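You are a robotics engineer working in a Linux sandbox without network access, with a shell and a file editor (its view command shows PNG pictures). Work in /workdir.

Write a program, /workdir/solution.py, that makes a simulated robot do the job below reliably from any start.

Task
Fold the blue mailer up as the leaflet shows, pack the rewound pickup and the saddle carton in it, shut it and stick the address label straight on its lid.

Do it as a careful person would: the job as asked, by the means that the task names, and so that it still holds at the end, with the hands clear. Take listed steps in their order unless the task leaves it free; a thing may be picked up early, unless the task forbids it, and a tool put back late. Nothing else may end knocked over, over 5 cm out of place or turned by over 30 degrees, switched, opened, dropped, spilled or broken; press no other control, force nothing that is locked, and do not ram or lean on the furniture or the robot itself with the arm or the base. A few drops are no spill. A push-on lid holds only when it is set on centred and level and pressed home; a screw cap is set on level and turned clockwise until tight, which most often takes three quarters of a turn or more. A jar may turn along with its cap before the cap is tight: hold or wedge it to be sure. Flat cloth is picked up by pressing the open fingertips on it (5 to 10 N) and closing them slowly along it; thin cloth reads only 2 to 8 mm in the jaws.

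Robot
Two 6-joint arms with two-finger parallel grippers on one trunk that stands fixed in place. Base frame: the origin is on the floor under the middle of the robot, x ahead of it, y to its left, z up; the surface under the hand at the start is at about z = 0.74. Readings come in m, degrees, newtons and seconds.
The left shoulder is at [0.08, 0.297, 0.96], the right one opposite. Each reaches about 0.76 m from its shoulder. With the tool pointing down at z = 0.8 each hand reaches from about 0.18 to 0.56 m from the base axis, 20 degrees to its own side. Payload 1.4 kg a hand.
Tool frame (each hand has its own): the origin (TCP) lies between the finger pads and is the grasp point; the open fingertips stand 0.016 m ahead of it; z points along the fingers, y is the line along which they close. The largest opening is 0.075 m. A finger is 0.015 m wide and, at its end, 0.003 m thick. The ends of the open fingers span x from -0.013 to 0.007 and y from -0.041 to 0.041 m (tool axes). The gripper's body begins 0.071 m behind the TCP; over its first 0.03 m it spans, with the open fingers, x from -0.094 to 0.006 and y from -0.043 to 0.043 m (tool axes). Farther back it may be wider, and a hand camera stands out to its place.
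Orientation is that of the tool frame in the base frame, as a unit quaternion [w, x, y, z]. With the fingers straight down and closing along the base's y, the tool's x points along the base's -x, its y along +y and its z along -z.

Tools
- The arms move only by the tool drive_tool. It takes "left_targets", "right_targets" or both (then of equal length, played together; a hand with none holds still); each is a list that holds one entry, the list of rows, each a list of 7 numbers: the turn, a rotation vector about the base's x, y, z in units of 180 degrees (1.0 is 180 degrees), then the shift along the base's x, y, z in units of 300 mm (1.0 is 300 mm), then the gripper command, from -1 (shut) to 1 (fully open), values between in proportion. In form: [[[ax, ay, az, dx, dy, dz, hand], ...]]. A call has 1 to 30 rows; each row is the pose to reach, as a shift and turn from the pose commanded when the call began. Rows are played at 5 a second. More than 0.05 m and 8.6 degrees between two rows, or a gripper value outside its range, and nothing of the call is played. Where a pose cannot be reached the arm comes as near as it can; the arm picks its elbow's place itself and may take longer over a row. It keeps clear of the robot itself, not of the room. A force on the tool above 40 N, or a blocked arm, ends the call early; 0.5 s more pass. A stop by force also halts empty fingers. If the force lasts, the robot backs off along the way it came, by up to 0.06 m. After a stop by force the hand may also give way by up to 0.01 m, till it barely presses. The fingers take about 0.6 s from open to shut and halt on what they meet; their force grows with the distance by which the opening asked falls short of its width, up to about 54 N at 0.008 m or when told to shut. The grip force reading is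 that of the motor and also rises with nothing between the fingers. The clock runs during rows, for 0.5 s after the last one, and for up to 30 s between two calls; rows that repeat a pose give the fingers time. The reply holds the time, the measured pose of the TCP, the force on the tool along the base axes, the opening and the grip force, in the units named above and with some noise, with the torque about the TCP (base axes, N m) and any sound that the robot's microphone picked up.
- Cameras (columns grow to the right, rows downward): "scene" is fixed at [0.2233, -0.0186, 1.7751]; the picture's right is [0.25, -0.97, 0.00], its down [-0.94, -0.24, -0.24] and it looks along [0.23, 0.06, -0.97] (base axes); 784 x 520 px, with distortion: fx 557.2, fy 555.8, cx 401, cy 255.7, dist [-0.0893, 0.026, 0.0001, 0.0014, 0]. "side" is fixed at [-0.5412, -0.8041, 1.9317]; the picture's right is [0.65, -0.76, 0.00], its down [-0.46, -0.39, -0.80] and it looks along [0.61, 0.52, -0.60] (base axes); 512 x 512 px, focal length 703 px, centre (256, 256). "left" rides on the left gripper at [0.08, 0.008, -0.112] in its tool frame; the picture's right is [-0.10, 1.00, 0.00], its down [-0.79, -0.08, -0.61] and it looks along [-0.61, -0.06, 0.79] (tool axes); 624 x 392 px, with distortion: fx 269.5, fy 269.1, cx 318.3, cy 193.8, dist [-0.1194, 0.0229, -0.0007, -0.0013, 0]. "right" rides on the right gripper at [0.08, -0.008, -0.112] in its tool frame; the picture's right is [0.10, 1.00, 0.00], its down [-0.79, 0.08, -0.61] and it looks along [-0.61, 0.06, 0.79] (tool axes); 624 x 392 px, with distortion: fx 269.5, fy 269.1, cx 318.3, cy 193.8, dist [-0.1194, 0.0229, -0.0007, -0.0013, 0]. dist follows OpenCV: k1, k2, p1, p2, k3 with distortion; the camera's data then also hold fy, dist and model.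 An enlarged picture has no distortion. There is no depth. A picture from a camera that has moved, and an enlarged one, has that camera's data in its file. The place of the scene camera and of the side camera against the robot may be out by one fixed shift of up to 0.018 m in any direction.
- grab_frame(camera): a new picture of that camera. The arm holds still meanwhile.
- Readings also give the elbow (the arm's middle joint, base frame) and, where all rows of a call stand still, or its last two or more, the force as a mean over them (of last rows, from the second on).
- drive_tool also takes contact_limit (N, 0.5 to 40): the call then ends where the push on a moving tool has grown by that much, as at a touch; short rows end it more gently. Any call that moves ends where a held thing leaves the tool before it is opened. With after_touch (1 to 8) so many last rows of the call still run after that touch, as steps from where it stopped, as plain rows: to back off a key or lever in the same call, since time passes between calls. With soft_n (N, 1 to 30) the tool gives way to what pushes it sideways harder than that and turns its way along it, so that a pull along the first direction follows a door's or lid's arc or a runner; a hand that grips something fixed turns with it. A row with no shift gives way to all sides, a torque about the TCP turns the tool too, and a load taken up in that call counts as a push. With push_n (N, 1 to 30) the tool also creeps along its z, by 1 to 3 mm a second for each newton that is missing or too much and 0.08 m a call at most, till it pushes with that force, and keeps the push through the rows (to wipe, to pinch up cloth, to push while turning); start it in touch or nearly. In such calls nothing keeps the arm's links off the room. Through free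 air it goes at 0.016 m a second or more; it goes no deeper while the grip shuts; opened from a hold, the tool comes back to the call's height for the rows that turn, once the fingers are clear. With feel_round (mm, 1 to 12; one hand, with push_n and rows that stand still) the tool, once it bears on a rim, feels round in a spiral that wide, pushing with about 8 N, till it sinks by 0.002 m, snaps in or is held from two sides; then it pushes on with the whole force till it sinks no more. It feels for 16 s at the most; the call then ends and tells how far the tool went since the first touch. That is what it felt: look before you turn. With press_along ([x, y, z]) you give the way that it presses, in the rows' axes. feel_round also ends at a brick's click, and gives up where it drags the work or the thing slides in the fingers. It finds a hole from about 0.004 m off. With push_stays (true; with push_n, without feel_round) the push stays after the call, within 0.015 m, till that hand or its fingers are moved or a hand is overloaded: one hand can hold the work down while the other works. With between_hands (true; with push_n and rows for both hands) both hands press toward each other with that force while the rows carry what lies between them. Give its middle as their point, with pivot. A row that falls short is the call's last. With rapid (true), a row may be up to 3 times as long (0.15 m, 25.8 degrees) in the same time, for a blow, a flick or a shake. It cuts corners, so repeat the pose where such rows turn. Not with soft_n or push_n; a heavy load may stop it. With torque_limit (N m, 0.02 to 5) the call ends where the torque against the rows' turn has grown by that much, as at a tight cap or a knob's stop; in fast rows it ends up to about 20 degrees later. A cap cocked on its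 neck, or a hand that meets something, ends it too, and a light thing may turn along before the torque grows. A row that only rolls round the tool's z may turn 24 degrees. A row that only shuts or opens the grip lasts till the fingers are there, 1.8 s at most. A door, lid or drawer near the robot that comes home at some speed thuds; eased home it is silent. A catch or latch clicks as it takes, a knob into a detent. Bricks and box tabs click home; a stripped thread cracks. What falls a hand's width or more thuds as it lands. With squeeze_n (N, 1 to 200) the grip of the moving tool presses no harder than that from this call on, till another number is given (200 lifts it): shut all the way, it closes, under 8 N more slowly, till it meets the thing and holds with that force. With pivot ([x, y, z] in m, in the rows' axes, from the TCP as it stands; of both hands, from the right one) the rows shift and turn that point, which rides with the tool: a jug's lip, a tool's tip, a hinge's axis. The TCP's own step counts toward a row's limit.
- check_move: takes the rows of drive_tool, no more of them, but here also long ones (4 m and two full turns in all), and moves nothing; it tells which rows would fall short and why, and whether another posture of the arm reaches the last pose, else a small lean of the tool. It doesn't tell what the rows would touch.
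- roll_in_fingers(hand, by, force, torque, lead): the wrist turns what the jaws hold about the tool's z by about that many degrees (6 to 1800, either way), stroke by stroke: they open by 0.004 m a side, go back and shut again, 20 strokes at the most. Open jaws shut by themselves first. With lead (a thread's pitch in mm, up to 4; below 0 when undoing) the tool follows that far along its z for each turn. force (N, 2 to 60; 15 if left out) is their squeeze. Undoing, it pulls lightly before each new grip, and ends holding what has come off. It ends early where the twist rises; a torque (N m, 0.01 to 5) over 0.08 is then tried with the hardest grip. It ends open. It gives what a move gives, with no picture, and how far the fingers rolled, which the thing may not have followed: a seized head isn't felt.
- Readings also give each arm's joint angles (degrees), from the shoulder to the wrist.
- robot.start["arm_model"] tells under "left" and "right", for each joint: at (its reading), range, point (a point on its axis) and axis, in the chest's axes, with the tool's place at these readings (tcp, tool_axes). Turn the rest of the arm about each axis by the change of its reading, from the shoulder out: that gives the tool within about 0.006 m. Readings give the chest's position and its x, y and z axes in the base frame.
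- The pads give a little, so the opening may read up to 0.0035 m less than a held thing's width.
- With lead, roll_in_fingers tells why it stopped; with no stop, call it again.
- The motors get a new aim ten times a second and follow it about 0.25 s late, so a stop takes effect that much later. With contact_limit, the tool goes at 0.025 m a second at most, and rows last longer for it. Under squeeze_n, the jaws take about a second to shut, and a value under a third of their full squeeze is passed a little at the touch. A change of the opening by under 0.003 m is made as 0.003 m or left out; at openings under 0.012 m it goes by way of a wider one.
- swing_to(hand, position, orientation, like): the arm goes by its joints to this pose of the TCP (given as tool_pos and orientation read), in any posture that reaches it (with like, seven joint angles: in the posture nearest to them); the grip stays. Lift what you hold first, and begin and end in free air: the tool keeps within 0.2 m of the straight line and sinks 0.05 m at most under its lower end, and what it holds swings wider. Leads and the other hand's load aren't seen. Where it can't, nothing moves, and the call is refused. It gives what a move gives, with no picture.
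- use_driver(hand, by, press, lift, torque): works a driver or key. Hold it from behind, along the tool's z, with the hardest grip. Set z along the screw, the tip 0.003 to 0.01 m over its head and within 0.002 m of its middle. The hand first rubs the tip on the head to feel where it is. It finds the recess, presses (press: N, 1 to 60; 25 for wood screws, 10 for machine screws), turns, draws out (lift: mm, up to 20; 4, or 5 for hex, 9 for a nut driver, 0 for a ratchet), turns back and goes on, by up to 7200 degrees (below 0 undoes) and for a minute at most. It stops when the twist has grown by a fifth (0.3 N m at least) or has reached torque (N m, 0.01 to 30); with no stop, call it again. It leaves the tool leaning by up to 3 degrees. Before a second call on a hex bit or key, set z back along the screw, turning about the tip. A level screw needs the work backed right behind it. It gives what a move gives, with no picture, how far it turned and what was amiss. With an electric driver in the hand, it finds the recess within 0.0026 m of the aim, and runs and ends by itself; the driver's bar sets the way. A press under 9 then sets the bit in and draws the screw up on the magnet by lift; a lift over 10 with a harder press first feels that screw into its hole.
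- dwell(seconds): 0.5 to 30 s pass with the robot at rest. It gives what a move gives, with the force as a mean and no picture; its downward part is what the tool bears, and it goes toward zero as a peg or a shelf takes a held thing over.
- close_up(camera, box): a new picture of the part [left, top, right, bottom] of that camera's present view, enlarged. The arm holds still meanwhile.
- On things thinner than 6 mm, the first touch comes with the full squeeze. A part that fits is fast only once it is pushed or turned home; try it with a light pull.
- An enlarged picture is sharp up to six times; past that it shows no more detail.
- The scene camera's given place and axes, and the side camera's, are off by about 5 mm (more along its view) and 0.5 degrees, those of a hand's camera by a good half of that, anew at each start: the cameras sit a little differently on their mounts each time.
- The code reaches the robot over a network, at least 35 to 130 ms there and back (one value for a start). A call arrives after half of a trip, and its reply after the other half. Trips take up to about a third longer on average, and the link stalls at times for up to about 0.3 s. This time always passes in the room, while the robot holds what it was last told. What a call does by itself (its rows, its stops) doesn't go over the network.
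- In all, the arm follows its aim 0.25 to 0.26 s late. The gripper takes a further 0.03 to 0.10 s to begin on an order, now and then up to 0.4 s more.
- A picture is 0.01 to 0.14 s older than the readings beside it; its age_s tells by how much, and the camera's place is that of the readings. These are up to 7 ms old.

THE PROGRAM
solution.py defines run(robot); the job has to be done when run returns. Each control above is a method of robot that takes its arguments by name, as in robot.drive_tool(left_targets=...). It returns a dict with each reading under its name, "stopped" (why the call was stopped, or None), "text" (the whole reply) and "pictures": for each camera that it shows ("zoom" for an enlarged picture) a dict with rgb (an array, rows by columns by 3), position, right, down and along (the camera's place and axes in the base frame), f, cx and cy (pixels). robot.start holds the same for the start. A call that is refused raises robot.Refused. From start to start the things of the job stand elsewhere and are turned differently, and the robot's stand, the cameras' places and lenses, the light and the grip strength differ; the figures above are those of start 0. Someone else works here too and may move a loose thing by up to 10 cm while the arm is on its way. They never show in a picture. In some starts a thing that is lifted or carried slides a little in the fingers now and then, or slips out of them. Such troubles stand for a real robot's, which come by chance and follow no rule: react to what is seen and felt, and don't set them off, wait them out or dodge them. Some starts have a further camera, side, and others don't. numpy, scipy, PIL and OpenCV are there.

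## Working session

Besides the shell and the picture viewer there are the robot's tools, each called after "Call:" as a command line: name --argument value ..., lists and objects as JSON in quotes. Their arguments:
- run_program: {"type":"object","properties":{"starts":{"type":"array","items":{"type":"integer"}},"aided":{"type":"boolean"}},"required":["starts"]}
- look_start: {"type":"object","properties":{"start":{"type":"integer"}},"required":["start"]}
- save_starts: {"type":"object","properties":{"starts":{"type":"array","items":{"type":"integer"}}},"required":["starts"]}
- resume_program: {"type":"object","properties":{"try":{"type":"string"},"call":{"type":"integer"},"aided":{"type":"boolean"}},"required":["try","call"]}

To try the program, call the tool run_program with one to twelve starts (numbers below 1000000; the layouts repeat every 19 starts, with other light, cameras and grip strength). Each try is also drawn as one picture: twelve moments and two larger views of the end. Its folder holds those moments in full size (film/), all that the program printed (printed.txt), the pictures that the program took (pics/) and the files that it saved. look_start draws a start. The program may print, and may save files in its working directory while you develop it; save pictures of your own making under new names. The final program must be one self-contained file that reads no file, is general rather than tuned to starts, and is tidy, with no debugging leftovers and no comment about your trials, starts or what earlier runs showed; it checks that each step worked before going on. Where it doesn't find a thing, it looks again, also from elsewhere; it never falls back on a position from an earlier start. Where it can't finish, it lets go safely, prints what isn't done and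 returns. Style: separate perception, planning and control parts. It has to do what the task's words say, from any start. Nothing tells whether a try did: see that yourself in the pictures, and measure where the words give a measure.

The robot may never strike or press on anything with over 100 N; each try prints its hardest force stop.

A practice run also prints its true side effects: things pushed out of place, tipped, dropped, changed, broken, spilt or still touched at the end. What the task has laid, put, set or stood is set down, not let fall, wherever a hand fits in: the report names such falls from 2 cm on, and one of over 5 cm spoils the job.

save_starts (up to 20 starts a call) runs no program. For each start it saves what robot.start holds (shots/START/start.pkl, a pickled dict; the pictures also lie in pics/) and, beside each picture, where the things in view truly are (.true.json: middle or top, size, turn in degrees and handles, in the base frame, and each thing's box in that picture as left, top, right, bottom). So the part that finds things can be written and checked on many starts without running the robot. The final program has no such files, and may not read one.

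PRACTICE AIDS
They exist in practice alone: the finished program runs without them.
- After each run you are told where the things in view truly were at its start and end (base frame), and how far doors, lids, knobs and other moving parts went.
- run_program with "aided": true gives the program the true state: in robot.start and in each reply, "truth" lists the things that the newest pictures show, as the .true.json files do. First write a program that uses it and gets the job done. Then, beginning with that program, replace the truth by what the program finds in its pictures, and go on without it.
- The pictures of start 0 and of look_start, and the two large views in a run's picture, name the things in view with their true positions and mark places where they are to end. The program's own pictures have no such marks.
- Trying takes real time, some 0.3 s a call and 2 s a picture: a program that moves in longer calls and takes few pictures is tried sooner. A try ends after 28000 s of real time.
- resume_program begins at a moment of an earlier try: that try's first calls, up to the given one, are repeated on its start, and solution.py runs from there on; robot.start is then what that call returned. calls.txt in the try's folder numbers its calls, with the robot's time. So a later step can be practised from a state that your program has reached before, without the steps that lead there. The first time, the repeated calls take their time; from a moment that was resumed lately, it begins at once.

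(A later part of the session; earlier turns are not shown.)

```bash
cd /workdir && cat src/30_arm.py src/50_planning.py
```

```text
# ======================================================================================
# Model of the arms
# ======================================================================================

FINGER_TIP = 16.0
FULL_OPENING = 75.0
SHOULDER_OUT, UPPER_ARM, FOREARM, WRIST, HAND_LENGTH, HAND_OFFSET = 20.0, 264.0, 252.24, 74.0, 166.3, 44.0
FOREARM_BEND = np.radians(13.76)
REAL_JOINTS = [0, 1, 3, 4, 5, 6]
JOINT_STIFFNESS = np.array([78e3, 78e3, 78e3, 11e3, 11e3, 11e3])
DOWN = np.diag([-1.0, 1.0, -1.0])
TIP_IN_TOOL = pose((0, 0, FINGER_TIP))
PLATFORM = Block(pose((0, 0, 868)), (330, 900, 50))


def spin(axis, angles):
    """Rotation matrices about the x, y or z axis (0, 1 or 2) for an array of angles in radians."""
    i, j = (axis + 1) % 3, (axis + 2) % 3
    matrix = np.zeros(np.shape(angles) + (3, 3))
    matrix[..., axis, axis] = 1
    matrix[..., i, i] = matrix[..., j, j] = np.cos(angles)
    matrix[..., j, i], matrix[..., i, j] = np.sin(angles), -np.sin(angles)
    return matrix


def finger_balls():
    """Spheres (x, y, z, radius) that fill both shut fingers, in the frame between the fingertips."""
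    balls = []
    for back, thick, heel in ((1.5, 3, -5.5), (6, 3.6, -9), (12, 4.2, -14), (19, 5, -20), (27, 6.5, -27),
                              (36, 11, -33), (47, 15, -42), (60, 20, -56), (74, 22, -82)):
        for x in np.linspace(heel, 7 - thick / 2, max(2, int((7 - heel) / max(thick, 7)) + 1)):
            balls += [(x, s * (0.045 * back + thick / 2), -back, thick / 2) for s in (-1, 1)]
    return balls


FINGER_BALLS = finger_balls()
NO_LOAD = np.tile((-44.0, 0, -135), (4, 1))
HAND_BALLS = np.array(FINGER_BALLS
                      + [(x, y, -104, 15) for x in np.linspace(-81, -7, 4) for y in np.linspace(-30, 30, 4)]
                      + [(-44, 0, -z, 32) for z in (135, 160, 181)] + [(-84, 0, -130, 14)]
                      + [(x, 0, -139, 8) for x in (0, 20, 40, 60)] + [(87, 0, -138, 22)] + [(*at, 13) for at in NO_LOAD])
SPREAD = np.sign(HAND_BALLS[:, 1]) * (np.arange(len(HAND_BALLS)) < len(FINGER_BALLS)) / 2
LINKS = ((40, 5), (38, 7), (34, 3), (39, 2), (30, 2))
BALL_RADII = np.concatenate([HAND_BALLS[:, 3]] + [np.full(count, radius) for radius, count in LINKS]).astype(np.float32)
BALL_BACK = np.r_[-HAND_BALLS[:, 2], np.full(len(BALL_RADII) - len(HAND_BALLS), 200)].astype(np.float32)


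class Arm:
    """Kinematics of one arm. Poses are those of the point between the fingertips."""

    def __init__(self, name, model, chest):
        self.name = name
        self.mirror = -SIDE[name]
        points = 1000 * (np.array(model["point"]) + chest)
        self.root = np.array([points[0, 0], points[0, 1], points[1, 2]])
        self.limits = np.radians(np.array(model["range"])[REAL_JOINTS])
        self.zero_error = np.zeros(6)
        self.load = NO_LOAD

    def skeleton(self, q):
        """Shoulder, elbow, wrist and hand joints, the wrist's axes and the fingertips' pose."""
        heading = spin(2, -self.mirror * q[..., 0])
        upper = q[..., 1]
        fore = upper + q[..., 2] - FOREARM_BEND
        pitch = upper + q[..., 2] + q[..., 3]
        shoulder = self.root + SHOULDER_OUT * heading[..., 0]
        elbow = shoulder + UPPER_ARM * (heading @ spin(1, upper))[..., 2]
        wrist = elbow + FOREARM * (heading @ spin(1, fore))[..., 2]
        wrist_axes = heading @ spin(1, pitch - np.pi)
        hand = wrist - WRIST * wrist_axes[..., 2]
        axes = wrist_axes @ spin(0, self.mirror * (q[..., 4] - np.pi / 2)) @ spin(2, self.mirror * q[..., 5]) @ DOWN
        tip = pose(hand + axes @ (HAND_OFFSET, 0, HAND_LENGTH + FINGER_TIP), axes)
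        return shoulder, elbow, wrist, hand, wrist_axes, tip

    def forward(self, q):
        return self.skeleton(q)[-1]

    def solve(self, tip):
        """Joint angles for poses of the fingertips, and how many degrees they stay within the limits."""
        axes = tip[..., :3, :3]
        hand = tip[..., :3, 3] - axes @ (HAND_OFFSET, 0, HAND_LENGTH + FINGER_TIP) - self.root
        heading = np.arctan2(hand[..., 1], hand[..., 0])
        local = spin(2, -heading) @ axes @ DOWN
        tilt = np.arctan2(local[..., 0, 2], local[..., 2, 2])
        yaw = np.arcsin(np.clip(-local[..., 1, 2], -1, 1))
        roll = np.arctan2(local[..., 1, 0], local[..., 1, 1])
        out = np.hypot(hand[..., 0], hand[..., 1]) - SHOULDER_OUT + WRIST * np.sin(tilt)
        up = hand[..., 2] + WRIST * np.cos(tilt)
        stretch = (out ** 2 + up ** 2 - UPPER_ARM ** 2 - FOREARM ** 2) / (2 * UPPER_ARM * FOREARM)
        bend = np.arccos(np.clip(stretch, -1, 1))
        upper = np.arctan2(out, up) - np.arctan2(FOREARM * np.sin(bend), UPPER_ARM + FOREARM * np.cos(bend))
        elbow = bend + FOREARM_BEND
        q = np.stack([-self.mirror * heading, upper, elbow, tilt + np.pi - upper - elbow,
                      self.mirror * yaw + np.pi / 2, self.mirror * roll], -1)
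        slack = np.degrees(np.minimum(q - self.limits[:, 0], self.limits[:, 1] - q).min(-1))
        slack = np.minimum(slack, np.degrees(np.minimum(bend, np.pi / 2 - np.abs(yaw))) - 12)
        return q, np.where(stretch < 1, slack, -90)

    def sag(self, q):
        """How far each joint gives under the arm's weight beyond what its motor reads."""
        shoulder, elbow, wrist, hand, axes, tip = self.skeleton(q)
        gripper = tip[..., :3, 3] + tip[..., :3, :3] @ (-42, 0, -116)
        loads = [((shoulder + elbow) / 2, 1.4), ((elbow + wrist) / 2, 1.0), ((wrist + hand) / 2, 0.45),
                 (hand, 0.4), (gripper, 0.7)]

        def moment(joint, axis, carried):
            return sum((np.cross(at - joint, -0.00981 * mass * Z) * axis).sum(-1) for at, mass in carried)

        give = np.zeros(q.shape)
        give[..., 1] = 0.07 * moment(shoulder, axes[..., 1], loads)
        give[..., 3] = 0.6 * moment(wrist, axes[..., 1], loads[2:])
        give[..., 4] = 0.35 * moment(hand, self.mirror * axes[..., 0], loads[4:])
        return np.radians(give)

    def true_joints(self, motor):
        return motor + self.zero_error + self.sag(motor)

    def motor_joints(self, q):
        return q - self.zero_error - self.sag(q)

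    def lead(self, q, force):
        """How far the motors must aim beyond these angles for the fingertips to press with a force."""
        moves = self.forward(q + 1e-4 * np.eye(6))[:, :3, 3] - self.forward(q)[:3, 3]
        return moves @ force / 1e-4 / JOINT_STIFFNESS

    def balls(self, q, opening):
        """Centres of the spheres (BALL_RADII) that fill the fingers, the hand, its load and the arm."""
        shoulder, elbow, wrist, hand, axes, tip = self.skeleton(q)
        local = np.r_[HAND_BALLS[:-len(NO_LOAD), :3], self.load] + np.multiply.outer(opening, SPREAD)[..., None] * Y
        centres = [tip[..., None, :3, 3] + local @ np.swapaxes(tip[..., :3, :3], -1, -2)]
        ahead = axes[..., 0]
        hump = elbow + 58 * np.cross(unit(wrist - elbow), axes[..., 1])
        ends = ((shoulder, elbow), (hump, wrist), (wrist, hand), (hand + 40 * ahead, hand + 68 * ahead),
                (wrist + 30 * ahead, wrist + 60 * ahead))
        for (a, b), (_, count) in zip(ends, LINKS):
            share = np.linspace(0, 1, count)[:, None]
            centres.append(a[..., None, :] * (1 - share) + b[..., None, :] * share)
        return np.concatenate(centres, -2).astype(np.float32)
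# ======================================================================================
# Planning: clearances, the hand's attitude along a stroke, routes through free air
# ======================================================================================

CLEAR = np.minimum(2 + 0.08 * BALL_BACK, 11)
CLEAR_IN_TOUCH = np.where(BALL_BACK < 10, -99, np.minimum(0.07 * BALL_BACK - 2, 6))
CLEAR_OF_ROBOT = 14.0
AMPLE = 25.0


class Stop:
    """A station of a stroke: the poses that may serve, and what the hand does and meets there."""

    def __init__(self, poses, mailer, opening=0.0, force=(0, 0, 0), touch=(), ignore=(), cost=0.0, speed=50.0):
        self.poses = np.reshape(poses, (-1, 4, 4))
        self.cost = cost + np.zeros(len(self.poses))
        self.mailer, self.touch, self.ignore = mailer, touch, ignore
        self.opening, self.force, self.speed = opening, np.array(force, float), speed
        self.pose = self.poses[0]

    def at(self, frame):
        """The same stop with the mailer lying elsewhere."""
        shift, moved = frame @ inverse(self.mailer.frame), copy.copy(self)
        moved.poses, moved.pose, moved.force = shift @ self.poses, shift @ self.pose, shift[:3, :3] @ self.force
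        moved.mailer = self.mailer.moved(frame)
        return moved


class Room:
    """What the arms have to keep clear of, besides the mailer and each other."""

    def __init__(self, blocks=(), near_edge=0.0, left_edge=np.inf):
        self.blocks, self.near_edge, self.left_edge = dict(blocks), near_edge, left_edge

    def without(self, names):
        return Room({name: block for name, block in self.blocks.items() if name not in names}, self.near_edge, self.left_edge)

    def slack(self, balls, mailer, touch=(), ignore=(), others=None):
        """For each posture, how much more room its spheres have than they need (AMPLE at most)."""
        points = balls.reshape(-1, 3)
        radii, clear, in_touch = (np.tile(a, len(balls)) for a in (BALL_RADII, CLEAR, CLEAR_IN_TOUCH))
        lowest = points[:, 2] - radii - clear
        slack = np.minimum(points[:, 2] - radii - TABLE - (in_touch if "table" in touch else clear), AMPLE)

        def limit(top, distances, needed):
            low = np.flatnonzero(lowest < top + AMPLE)
            slack[low] = np.minimum(slack[low], distances(points[low], radii[low]) - radii[low] - needed[low])

        limit(PLATFORM.top, lambda at, _: PLATFORM.distances(at), np.maximum(clear, CLEAR_OF_ROBOT))
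        for name, block in self.blocks.items():
            if name not in ignore:
                limit(block.top, lambda at, _: block.distances(at), in_touch if name in touch else clear)
        for touched, needed in ((True, in_touch), (False, clear)):
            names = [name for name in PANELS if (name in touch) == touched and name not in ignore]
            limit(mailer.top(), lambda at, r: mailer.distances(at, names, r + AMPLE + 11), needed)
        slack = slack.reshape(len(balls), -1).min(1)
        if others is not None:
            free = np.flatnonzero(slack > -4)
            slack[free] = np.minimum(slack[free], gaps(balls[free], others) - CLEAR_OF_ROBOT)
        return slack


def gaps(balls, others):
    """The least distance between each posture's spheres and those of the other arm's postures."""
    coarse = (BALL_BACK > 30) | (np.arange(len(BALL_BACK)) % 6 == 0)
    mine, radii = balls[:, coarse] - others[0, 0], BALL_RADII[coarse]
    least = np.full(len(balls), np.inf)
    for other in others[:, coarse] - others[0, 0]:
        low, high = (other - radii[:, None]).min(0), (other + radii[:, None]).max(0)
        near = (np.maximum(low - mine, mine - high).max(-1) < radii + CLEAR_OF_ROBOT + AMPLE)
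        points = mine[near]
        squares = (points ** 2).sum(1) + (other ** 2).sum(1)[:, None] - 2 * other @ points.T
        distances = np.full(near.shape, np.inf, np.float32)
        distances[near] = (np.sqrt(np.maximum(squares, 0)) - radii[:, None]).min(0, initial=np.inf)
        least = np.minimum(least, (distances - radii).min(1))
    return least


def rate(arm, room, stop, chosen, others):
    """The cost of some of a stop's poses: its own, and more near joint limits and obstacles."""
    q, joint_slack = arm.solve(stop.poses[chosen])
    cost = stop.cost[chosen] + np.where(joint_slack < 4, np.inf, np.maximum(16 - joint_slack, 0) ** 2 / 60)
    open_ = np.flatnonzero(np.isfinite(cost))
    if len(open_):
        slack = room.slack(arm.balls(q[open_], stop.opening), stop.mailer, stop.touch, stop.ignore, others)
        cost[open_] += np.where(slack < -3, np.inf, np.maximum(10 - slack, 0) ** 2 / 60 + np.maximum(-slack, 0) * 2)
    return cost


def plan_stroke(arm, room, stops, others=None):
    """Choose a pose at each stop so that the hand keeps clear and turns little; gives the cost."""
    trail, total, before = [], None, None
    for stop in stops:
        axes = stop.poses[:, :3, :3].reshape(-1, 9).astype(np.float32)
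        if before is None:
            best, came = np.zeros(len(axes)), np.zeros(len(axes), int)
        else:
            squares = np.maximum(3 - axes @ before.T, 0) * 3283
            through = np.where(squares < 33 ** 2, squares / 500 + np.sqrt(squares) / 40, np.inf) + total
            best, came = through.min(1), through.argmin(1)
        chosen = np.flatnonzero(np.isfinite(best + stop.cost))
        cost = best[chosen] + rate(arm, room, stop, chosen, others)
        keep = np.argsort(cost)[:min(np.isfinite(cost).sum(), 700)]
        if not len(keep):
            return np.inf
        chosen, total = chosen[keep], cost[keep].astype(np.float32)
        trail.append((chosen, came[chosen]))
        before = axes[chosen]
    place = 0
    for stop, (chosen, came) in zip(stops[::-1], trail[::-1]):
        stop.pose, place = stop.poses[chosen[place]], came[place]
    return float(total[0]) / len(stops)


def plan_route(arm, room, mailer, start, goal, others):
    """A way through free air between two (pose, opening) pairs, as stops; slow where it is narrow."""
    def state(tip, opening):
        return np.r_[arm.solve(tip)[0], opening]

    def slack(states):
        return room.slack(arm.balls(states[:, :6], states[:, 6]), mailer, others=others)

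    def places(states):
        return arm.forward(states[:, :6])[:, :3, 3]

    def leg(a, b):
        states = a + (b - a) * np.linspace(0, 1, int(np.linalg.norm((b - a) * weights) / 7) + 2)[:, None]
        from_ends = np.linalg.norm(places(states)[:, None] - places(ends), axis=-1)
        needed = np.minimum((np.minimum(end_slack, 6) - 1.5 + 0.15 * from_ends).min(1), 6)
        room_left = slack(states)
        return (states, room_left) if (room_left >= needed).all() else None

    weights = np.array([380, 380, 330, 240, 190, 110, 0.6])
    ends = np.array([state(*start), state(*goal)])
    end_slack = slack(ends)
    random = np.random.default_rng(0)
    nodes = list(ends)
    for (tip, opening), away in itertools.product((start, goal), (20, 50, 100, 170)):
        for way in (-tip[:3, 2], Z, unit(Z - tip[:3, 2]), unit(Z + arm.mirror * Y), unit(Z - X)):
            nodes.append(state(pose(tip[:3, 3] + away * way, tip[:3, :3]), opening))
    spots = random.uniform((250, 60, 880), (480, 400, 1060), (60, 3)) * (1, arm.mirror, 1)
    nodes += [state(natural_pose(arm, spot, *random.normal(0, (20, 20, 50))), goal[1]) for spot in spots]
    nodes = np.array(nodes)
    usable = (arm.solve(arm.forward(nodes[:, :6]))[1] > 3) & (slack(nodes) > 1)
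    nodes = nodes[usable | (np.arange(len(nodes)) < 2)]
    lengths = np.linalg.norm((nodes[:, None] - nodes) * weights, axis=-1) + 25
    legs = {}
    for _ in range(400):
        before = dijkstra(lengths, indices=1, return_predecessors=True)[1]
        if before[0] < 0:
            break
        way = [0]
        for _ in nodes:
            way += [before[way[-1]]] * int(way[-1] != 1)
        for pair in zip(way, way[1:]):
            if pair not in legs:
                legs[pair] = leg(*nodes[list(pair)])
            if legs[pair] is None:
                lengths[pair] = lengths[pair[::-1]] = 0
                break
        else:
            stops = []
            for states, room_left in (legs[pair] for pair in zip(way, way[1:])):
                speeds = np.clip(50 + 9 * np.array([room_left[max(i - 5, 0):i + 6].min() for i in range(len(states))]), 45, 260)
                speeds[-2:] = np.minimum(speeds[-2:], 60)
                stops += [Stop(tip, mailer, opening, speed=speed)
                          for tip, opening, speed in zip(arm.forward(states[:, :6]), states[:, 6], speeds)][1:]
            return stops
    raise Trouble(f"no free way for the {arm.name} arm")


def natural_pose(arm, position, pitch=0.0, sideways=0.0, roll=0.0):
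    """Fingers down in the arm's own plane, then pitched outward, swung sideways and rolled."""
    heading = np.degrees(np.arctan2(*(np.asarray(position)[:2] - arm.root[:2])[::-1]))
    return pose(position, turn(Z, heading) @ turn(Y, -pitch) @ turn(X, sideways) @ turn(Z, roll) @ DOWN)
```

```bash
cd /workdir && cat src/55_strokes.py
```

```text
# ======================================================================================
# Planning: the strokes that fold the card
# ======================================================================================

def all_attitudes():
    """The hand's axes for every lean up to 72 degrees and every roll."""
    leans = [np.eye(3)] + [turn((cos(way), sin(way), 0), 12 * ring) for ring in range(1, 7)
                           for way in np.arange(0, 360, 360 / (8, 12, 18, 24, 36, 36)[ring - 1])]
    return np.array([lean @ turn(Z, roll) @ DOWN for lean in leans for roll in np.arange(0, 360, 22.5)])


ATTITUDES = all_attitudes()
LEANS = np.degrees(np.arccos(-ATTITUDES[:, 2, 2]))
LIFT_OPENING = 44.0
PIN_FORCE = 22.0
OUTER, INNER = -1, 1
TIP_BALLS = HAND_BALLS[HAND_BALLS[:, 2] > -50]


def tip_poses(mailer, point, *normals):
    """Poses of the shut fingers whose tip rests, at a point, on planes with these normals."""
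    axes = mailer.frame[:3, :3] @ ATTITUDES
    return pose(point + sum((np.abs(normal @ axes) @ (6.5, 3, 0))[:, None] * normal for normal in normals), axes)


def grip_axes(panel, slope, slant, sign):
    """Axes, in the flat blank's frame, of a hand that meets a panel's free edge.

    The fingers close across a plane that rises from the crease at the slope, and slant within that plane."""
    back = turn(Z, slant) @ PANELS[panel].outward
    return turn(PANELS[panel].axis, slope) @ np.c_[np.cross(back, sign * Z), sign * Z, -back]


def grip_pose(mailer, panel, tip, slant, sign):
    """The fingers on both faces of a panel, their tips at a point of the flat blank."""
    return mailer.panel_frames()[panel] @ pose((*tip, CARD / 2), grip_axes(panel, 0, slant, sign))


def push_stop(mailer, panel, point, force=0.0, gap=0.0, face=OUTER, finger=0, opening=0.0, touch=(), attitudes=ATTITUDES, **more):
    """One finger (1 or -1), or both shut (0), on a face of a panel, the tip over a point of the flat blank.

    Where the finger leans past the panel's edge, its flank bears on that edge instead."""
    frame, outline, axes = mailer.panel_frames()[panel], PANELS[panel], mailer.frame[:3, :3] @ attitudes
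    centres, radii = np.split(TIP_BALLS[finger * TIP_BALLS[:, 1] >= 0], [3], 1)
    balls = centres @ np.swapaxes(frame[:3, :3].T @ axes, 1, 2)
    beside = np.maximum(((balls[..., :2] + point) @ outline.normals.T - outline.limits).max(-1), 0)
    reach = np.sqrt(np.maximum(radii.T ** 2 - beside ** 2, 0))
    depth = np.where((reach > 0) | (radii.T < 1.6), reach - face * balls[..., 2], -np.inf).max(1)
    heights = CARD / 2 + face * (CARD / 2 + gap + depth)
    places = apply(frame, np.c_[np.tile(point, (len(depth), 1)), heights]) - finger * opening / 2 * axes[:, :, 1]
    stop = Stop(pose(places, axes), mailer, opening, -face * force * frame[:3, 2], (panel, *touch), **more)
    stop.cost += 1.7 * (1 + attitudes[:, 2, 2]) + np.maximum(depth - 6, 0) ** 2 / 60
    return stop


def bent(mailer, shares, slope):
    """The mailer with a chain of creases bent further, each by its share, until the last panel has a slope."""
    more = max(slope - sum(mailer.angles[name] for name in shares), 0)
    return mailer.folded({name: mailer.angles[name] + share * more for name, share in shares.items()})


def pad_stop(mailer, panel, shares, point, lean, slant, sign, below=0.0, beyond=0.0, press=0.0, lift=0.0,
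             opening=LIFT_OPENING, speed=30):
    """The end of the outer finger's pad at a point of a panel's underside, or below it or farther in."""
    frame = mailer.panel_frames()[panel]
    along = -frame[:3, :3] @ PANELS[panel].outward
    axes = mailer.frame[:3, :3] @ grip_axes(panel, 90 - lean, slant, sign)
    at = apply(frame, (*point, 0)) + beyond * along - below * Z
    at[2] = max(at[2], TABLE + 3 * sin(lean) + 6 * abs(sin(slant)))
    return Stop(pose(at + sign * axes[:, 1] * opening / 2, axes), mailer, opening, press * along + lift * frame[:3, 2],
                ("table", *shares), speed=speed)


def pry_stroke(mailer, panel, edge, shares, slope, slant, sign):
    """Press a finger's pad against a cut edge that lies on the table and draw it up by friction."""
    def stop(state, **more):
        return pad_stop(state, panel, shares, edge, 7, slant, sign, **more)

    stops = [stop(mailer, below=-22, beyond=-6, speed=50), stop(mailer, below=9, beyond=-6, lift=-3.5),
             stop(mailer, below=9, beyond=5, press=7, lift=-3.5), stop(mailer, below=9, beyond=5, press=7, lift=-3)]
    stops += [stop(bent(mailer, shares, part * slope), beyond=5, press=7, lift=1.5 + part, speed=10 + 15 * part) for part in (0.1, 0.3, 0.5, 0.75, 1)]
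    raised = stops[-1].mailer
    stops.append(stop(raised, beyond=-10, speed=60))
    stops[-1].mailer = mailer.sprung_back({name: raised.angles[name] for name in shares})
    return stops[:4], stops[4:-1], stops[-1:]


def scoop_stroke(mailer, panel, edge, tip, shares, slope, slant, sign):
    """Bring a finger under the edge of a panel that stands a little off the table, slide in and grip it."""
    def stop(state, lean, slanted, point=edge, **more):
        return pad_stop(state, panel, shares, point, lean, slanted * slant, sign, **more)

    stops = [stop(mailer, 12, 0.3, below=-20, beyond=-9, speed=50), stop(mailer, 12, 0.3, below=9, beyond=-9, lift=-1.5),
             stop(mailer, 12, 0.3, below=9, beyond=2, press=4.5, lift=-1.5)]
    for part in (0.4, 0.55, 0.7, 0.85, 1):
        stops.append(stop(bent(mailer, shares, part * slope), 12 + (78 - slope) * (part - 0.25) / 0.75, part,
                          below=4, beyond=4 * part + 2, press=5 - 3 * part, lift=1))
    state = stops[-1].mailer
    stops.append(stop(state, 90 - slope, 1, tip, opening=16))
    stops[-1].ignore = (panel,)
    return stops + [Stop(grip_pose(state, panel, tip, slant, sign), state, 0, touch=("table", *shares), ignore=(panel,), speed=25)]


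def hold_down(mailer, wall, angle, opening):
    """The force with which a hand that turns a wall has to keep the base on the table."""
    return -Z * (0 if opening else 0.7 + mailer.torque(wall, angle) / 80)


def ear_grip(mailer, wall, side, tip, slant, sign):
    """Makes the stops of a hand that holds a wall's ear; the ear may be bent to any angle that leaves it room."""
    s, w, ear = SIDE[side], 1 if wall == "back" else -1, f"{side} {wall} ear"

    def stop(angle, opening=0.0, back=0.0, bends=np.arange(0, 61, 7.5), speed=45):
        bends = np.array([bend for bend in bends if 43.5 * sin(bend - 4) * -cos(angle) < 3.5 * sin(angle)] or [0])
        poses = [grip_pose(mailer.folded({wall: angle, ear: bend}), ear, (s * tip[0], w * tip[1]), s * w * slant, sign)
                 @ pose(-back * Z) for bend in bends]
        return Stop(poses, mailer.folded({wall: angle}), opening, hold_down(mailer, wall, angle, opening),
                    ("table", wall, f"{side} wing"), (ear,), bends ** 2 / 2500, speed)
    return stop


def turn_and_leave(stop, mailer, wall, ear, first, top):
    """Turn a gripped wall to an angle; then back to where it will rest, and let go."""
    rested = mailer.sprung_back({wall: top}, held=True)
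    rest, bend = rested.angles[wall], mailer.angles[ear] / 2
    there = [stop(angle) for angle in np.linspace(first, top, 2 + int((top - first) / 13))[1:-1]] + [stop(top, bends=[-6 if top < 120 else 0])]
    back = [stop(angle, speed=60) for angle in np.linspace(top, rest, 5)[1:]]
    for part, share in zip(back, (0.75, 0.5, 0.25, 0)):
        part.force = share * there[-1].force - (1 - share) * 0.7 * Z
    leave = [stop(rest, 26, away, np.maximum(bend + np.array([-15, -7, 0, 7]), 0), 60) for away in (0, 22, 45)]
    leave[-1].mailer = rested
    return there, back + leave


def raise_stroke(mailer, wall, side, top, tip, slope, slant, sign):
    """Scoop up an ear and turn its wall up by it: the stops to take hold, to turn, and to leave."""
    s, w, ear = SIDE[side], 1 if wall == "back" else -1, f"{side} {wall} ear"
    take = scoop_stroke(mailer, ear, (s * 127.5, w * 76), (s * tip[0], w * tip[1]), {ear: 1}, slope, s * w * slant, sign)
    mailer = mailer.sprung_back({ear: slope})
    return take, *turn_and_leave(ear_grip(mailer, wall, side, tip, slant, sign), mailer, wall, ear, mailer.angles[wall], top)


def regrip_stroke(mailer, wall, side, top, tip, ahead, slant, sign):
    """Grip the ear of a half-raised wall, the hand some degrees ahead of the wall, and turn the wall on."""
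    ear, stop = f"{side} {wall} ear", ear_grip(mailer, wall, side, tip, slant, sign)
    first, bends = mailer.angles[wall] + ahead, np.maximum(mailer.angles[ear] + np.array([-15, -7, 0, 7]), 0)
    take = [stop(first, opening, away, bends) for opening, away in ((48, 45), (48, 22), (48, 0), (0, 0))]
    for part in take[:-1]:
        part.mailer = mailer
        part.poses[:, :3, 3] += stop(mailer.angles[wall], bends=bends[:1]).pose[:3, 3] - take[-1].pose[:3, 3]
    return take, *turn_and_leave(stop, mailer, wall, ear, first, top)


def edge_hold_stroke(mailer, panel, crease, angle, tip, depth, slant, sign):
    """Grip a raised panel, which brings a crease to an angle, just to have a hold on the mailer."""
    def stop(opening, away, state):
        axes = grip_pose(held, panel, tip, slant, sign)[:3, :3]
        return Stop(pose(grip_pose(state, panel, tip, slant, sign)[:3, 3], axes) @ pose(-away * Z), state, opening,
                    -Z * (0 if opening else 0.7), ("table", *(name for name in PANELS if PANELS[name].parent == panel)), (panel,))

    held = mailer.folded({crease: angle})
    opened = [stop(44, part * depth, mailer) for part in (0, 0.5, 1)]
    return opened[::-1] + [stop(0, 0, held)], [], opened


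def tipped(mailer, tilt=None):
    """The mailer rocked back until it lies on its lid, with its base and front wall in the air; or part of the way."""
    back = mailer.angles["back"] - (0 if mailer.angles["base"] > 10 else 3)
    return mailer.folded({"back": back, "base": back if tilt is None else tilt})


def tip_stroke(mailer, along):
    """Press the half-raised lid down to the table, where it stays."""
    def press(share, gap=0.0):
        return push_stop(tipped(mailer, share * tipped(mailer).angles["base"]), "lid", (along, 135), gap=gap, face=INNER, speed=45,
                         touch=("table", "back"))
    return [press(0, 14), press(0)], [press(share) for share in (0.3, 0.6, 0.9)], [press(1, 25)]


def lay_stroke(mailer, along, first, top, slant, sign):
    """Grip the front wall of the tipped mailer, the fingers at some slope, and lay the base down with that wall upright."""
    def stop(tilt, slope, opening=0.0, away=0.0, state=None):
        held = mailer.folded({"base": tilt, "front": slope - tilt})
        grip = grip_pose(held, "front", (along, -91), slant, sign)
        grip[:3, 3] = grip_pose(state or held, "front", (along, -91), slant, sign)[:3, 3]
        return Stop(grip @ pose(-away * Z), state or held, opening, -Z * (0 if opening else 0.5 + (slope - tilt) / 40),
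                    ("table", "front", *EARS["front"]), () if opening else ("front",), speed=60)

    mailer = tipped(mailer)
    tilt, rested = mailer.angles["base"], mailer.sprung_back({"front": top}).folded({"base": 0, "back": mailer.angles["back"] + 3})
    take = [stop(tilt, first, opening, away, mailer) for opening, away in ((56, 42), (56, 20), (56, 0), (0, 0))]
    there = [stop(tilt * (1 - share), first + share * (top - first)) for share in (0.25, 0.5, 0.75, 1)]
    return take, there, [stop(0, 76), stop(0, 76, 50, 0, rested), stop(0, 76, 50, 30, rested)]


def front_stroke(mailer, along):
    """Push the half-raised front wall right over."""
    def push(angle, load=1.0, gap=0.0, reach=46):
        return push_stop(mailer.folded({"front": angle}), "front", (along, -HALF_DEPTH - reach), load * mailer.torque("front", angle) / reach,
                         gap, touch=EARS["front"], speed=45)

    now, rest = mailer.angles["front"], mailer.sprung_back({"front": FULL_FOLD}, held=True).angles["front"]
    there = [push(angle) for angle in (60, 76, 92, 108, 124, 137, 147) if angle > now + 4]
    return [push(now, 0, 12), push(now, 0)], there, [push(130, 0.6), push(112, 0.3), push(95, 0), push(rest, 0, 10)]


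def ear_stroke(mailer, wall, side):
    """Push the ear of a raised wall right round, low down, where it bends the wall least."""
    s, w, ear = SIDE[side], 1 if wall == "back" else -1, f"{side} {wall} ear"

    def push(angle, load=1.0, gap=0.0):
        return push_stop(mailer.folded({ear: angle}), ear, (s * 114, w * 73), load * mailer.torque(ear, angle) / 34, gap, speed=55)

    now, rest = mailer.angles[ear], mailer.sprung_back({ear: FULL_FOLD}, held=True).angles[ear]
    there = [push(angle) for angle in (25, 50, 75, 100, 120, 138, 154) if angle > now + 5]
    return [push(now, 0, 13), push(now, 0)], there, [push(130, 0.5), push(105, 0), push(rest, 0, 9)]


def side_creases(side):
    return [f"{side} {part}" for part in ("outer", "top", "inner")]


def roll_stroke(mailer, side, sign):
    """Curl a side flap up and over with one finger, back its outer wall with the other, and pinch it home."""
    s, (outer, top, inner) = SIDE[side], side_creases(side)
    ears = [f"{side} {wall} ear" for wall in EARS]

    def push(wall, hem, lean, reach=36, opening=None, gap=0.0, speed=40):
        angles = {name: max(angle, mailer.angles[name]) for name, angle in ((outer, wall), (top, hem / 2), (inner, hem / 2))}
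        state = mailer.folded(angles | {ear: max(mailer.angles[ear], angles[outer]) for ear in ears})
        frames, attitudes = state.panel_frames(), np.array([grip_axes(outer, 90 - lean, s * slant, sign) for slant in range(-40, 11, 10)])
        point, force = (s * (148.1 + reach), 0), 0 if gap else mailer.torque(top, angles[top]) / reach
        if opening is None:
            across = -sign * state.frame[:3, :3] @ attitudes[0, :, 1]
            opening = apply(inverse(frames[outer]), apply(frames[inner], (*point, 0)))[2] / -(across @ frames[outer][:3, 2])
        stop = push_stop(state, inner, point, force, gap, finger=sign, opening=min(opening, 62), touch=("table", outer, top),
                         attitudes=attitudes, speed=speed, ignore=(outer, top, inner, *ears) if hem > 130 else ())
        if wall > 50:
            held = np.cross(stop.pose[:3, 3] + sign * stop.pose[:3, 1] * opening / 2 - state.point(s * HALF_WIDTH, 0), stop.force)
            stop.force += frames[outer][:3, 2] * (mailer.torque(outer, wall) - held @ state.direction(*PANELS[outer].axis)) / 40
        return stop

    take = [push(0, 0, 54, 70, 0, 9), push(0, 0, 54, 48, 0, 4)]
    there = [push(22, 16, 54, 44, 0), push(33, 35, 54, 40, 20), push(45, 56, 55, 36, 45), push(56, 75, 56), push(67, 80, 48),
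             push(79, 84, 37), push(91, 88, 24), push(91, 112, 8), push(91, 140, 0), push(91, 162, 0, speed=30)]
    shut = mailer.folded(dict.fromkeys([outer, top, inner, *ears], 90))
    poses = pose(shut.point(s * 80, 0, 22), there[-1].poses[:, :3, :3])
    pinch = [Stop(pose(lift * Z) @ poses, shut, opening, ignore=there[-1].ignore, speed=speed)
             for lift, opening, speed in ((0, 0, 25), (0, 24, 50), (50, 24, 60))]
    return take, there + pinch[:1], pinch[1:]


def spots_near(x, y, xs, ys):
    """Places to hold the card down, each with a cost for its distance from the best."""
    return [(a, b, np.hypot(a - x, b - y) / 30) for a in xs for b in ys]


def ear_spots(wall, side):
    s, w = SIDE[side], 1 if wall == "back" else -1
    return spots_near(-s * 10, w * 10, [-s * x for x in (10, 35, 50)], [w * y for y in (-15, 10)])


def far_spots(side):
    return spots_near(-SIDE[side] * 45, 0, [-SIDE[side] * x for x in (25, 45, 60)], (-18, 0, 18))


def pry_ways(mailer, panel):
    """Ways to lift an ear or a side flap that lies on the table, so that it stays a little off it."""
    side, part = panel.split()[:2]
    s = SIDE[side]
    if part in EARS:
        edges, shares, slope, spots = [(s * 127.5, 76 if part == "back" else -76)], {panel: 1}, 42, ear_spots(part, side)
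    else:
        edges, shares, slope, spots = [(s * 204.3, y) for y in (-22, 22)], dict(zip(side_creases(side), (0.48, 0.28, 0.24))), 62, far_spots(side)
    return [Way(side, abs(slant) / 10, pry_stroke, panel, edge, shares, slope, slant, sign, spots=spots)
            for edge in edges for slant in (0, 20, -20) for sign in (1, -1)]


def raise_ways(mailer):
    return [Way(hand, (100 - top) / 10, raise_stroke, "back", hand, top, (109, 88), 45, slant, SIDE[hand],
                spots=ear_spots("back", hand), lifts=f"{hand} back ear")
            for hand in HANDS for top in (100, 88) for slant in (31, 34)]


def tip_ways(mailer):
    return [Way(hand, 0, tip_stroke, SIDE[hand] * 45) for hand in HANDS]


def lay_ways(mailer):
    return [Way(hand, (first - 60) / 25 + (100 - top) / 40 + slant / 40, lay_stroke, SIDE[hand] * 32, first, top, SIDE[hand] * slant, sign)
            for hand in HANDS for first in (60, 76) for top in (100, 90) for slant in (0, 22) for sign in (1, -1)]


def front_ways(mailer):
    return [Way(hand, along / 60, front_stroke, SIDE[hand] * along,
                spots=spots_near(0, 15, [-SIDE[hand] * x for x in (0, 15, 30, 45)], (10, 30))) for hand in HANDS for along in (22, 40)]


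def overfold_ways(mailer):
    return [Way(hand, ahead / 25 + mailer.angles[f"{OTHER[hand]} back ear"] / 10, regrip_stroke, "back", hand, 143, (111, 85), ahead, slant, -SIDE[hand],
                spots=spots_near(-SIDE[hand] * 120, 0, [-SIDE[hand] * x for x in (120, 135, 165)], (-30, 0)))
            for hand in HANDS for ahead in (12, 22) for slant in (55, 59)]


def ear_ways(mailer, wall, side):
    return [Way(side, 0, ear_stroke, wall, side, spots=far_spots(side))]


def roll_ways(mailer, side):
    return [Way(side, 0, roll_stroke, side, sign, spots=far_spots(side), lifts=f"{side} inner") for sign in (1, -1)]


def ear_hold_stroke(mailer, wall, side, slant, sign):
    """Scoop up the ear of a flat wall just to have a hold on the mailer."""
    take = raise_stroke(mailer, wall, side, 0, (105, 80), 45, slant, sign)[0]
    held = take[-1]
    leave = [Stop(held.pose @ pose(-away * Z), held.mailer, 18, touch=held.touch, ignore=held.ignore) for away in (0, 20, 45)]
    leave[-1].mailer = mailer.sprung_back({f"{side} {wall} ear": 45})
    return take, [], leave


def holding_ways(mailer):
    """Ways to take hold of the mailer in order to slide it."""
    ways = []
    for hand, (wall, angle) in itertools.product(HANDS, ((wall, mailer.angles[wall]) for wall in EARS)):
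        s = SIDE[hand]
        if angle < 12:
            ways += [Way(hand, 3 + abs(slant) / 30, ear_hold_stroke, wall, hand, slant, s, spots=ear_spots(wall, hand), lifts=f"{hand} {wall} ear")
                     for slant in (0, 20, -15)]
        elif wall == "front" and angle > 40:
            ways += [Way(hand, 0.3, edge_hold_stroke, wall, wall, max(76, angle), (s * 30, -93), 42, s * slant, sign) for slant in (0, 25) for sign in (1, -1)]
    return ways


def carry(stop, goal):
    """Stops that slide the mailer to another place while the hand holds it as at this stop."""
    start = stop.mailer.frame
    count = int(np.ceil(np.linalg.norm((goal - start)[:2, 3]) / 50 + np.linalg.norm(turn_between(start, goal)) / 14 - 0.01))
    return [stop.at(blend(start, goal, (i + 1) / count)) for i in range(count)]


def transfer_stroke(mailer, name, start, goal, pitch, roll):
    """Grip a thing across its width and lift it; lower it at a goal; and leave it."""
    width, grip = SIZES[name][1], pose((0, 0, 5), turn(Y, pitch) @ turn(Z, roll) @ DOWN)

    def stop(frame, up, opening, speed=55):
        return Stop(pose(up * Z) @ frame @ grip, mailer, opening, touch=("table", "base"), ignore=(name,), speed=speed)

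    wide, tight, loose = min(width + 30, 72), width - 5, width + 7
    take = [stop(start, 60, wide), stop(start, 25, wide), stop(start, 0, wide, 40), stop(start, 0, tight, 30)]
    there = [stop(start, 45, tight), stop(goal, 80, tight), stop(goal, 40, tight), stop(goal, 12, tight), stop(goal, -1, tight, 25)]
    return take, there, [stop(goal, 0, loose, 25), stop(goal, 35, loose), stop(goal, 75, loose)]


def transfer_ways(name, start, goals):
    """Ways to take a thing to one of some (pose, cost) goals."""
    return [Way(hand, cost + abs(pitch) / 30, transfer_stroke, name, start, goal @ pose(axes=turn(Z, flip)), pitch, roll)
            for hand in HANDS for goal, cost in goals for flip in (0, 180) for roll in (0, 180) for pitch in (0, 16, -16)]


def lying_flat(mailer):
    return [name for name in PANELS if mailer.panel_frames()[name][2, 2] > 0.995]


def pin_stop(mailer, spots, aside=0.0):
    """The stop of a hand that holds the card down, at best leaning aside (along X) by some degrees; spots are (x, y, cost)."""
    steep = LEANS < 50
    leaning = 2.7 * ((ATTITUDES[steep, :2, 2] + (sin(aside), 0)) ** 2).sum(1) * (3 if aside else 1)
    cost = np.concatenate([leaning + extra for _, _, extra in spots])
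    poses = np.concatenate([tip_poses(mailer, mailer.point(x, y, CARD), Z)[steep] for x, y, _ in spots])
    return Stop(poses, mailer, 0, -PIN_FORCE * Z, ("table", *lying_flat(mailer)), cost=cost, speed=30)


def plan_pin(arm, room, stop, states, others):
    """Choose a pinning pose that is clear of the other arm and of the mailer in all its states."""
    order = np.argsort(stop.cost)
    best = np.inf
    for first in range(0, len(order), 400):
        chosen = order[first:first + 400]
        if stop.cost[chosen[0]] > best:
            break
        cost = rate(arm, room, stop, chosen, others)
        for state in states:
            chosen, cost = chosen[np.isfinite(cost)], cost[np.isfinite(cost)]
            later = Stop(stop.poses, state, stop.opening, touch=stop.touch, cost=stop.cost)
            cost = np.maximum(cost, rate(arm, room, later, chosen, None))
        if cost.min(initial=np.inf) < best:
            best, stop.pose = cost.min(), stop.poses[chosen[cost.argmin()]]
    return best
```

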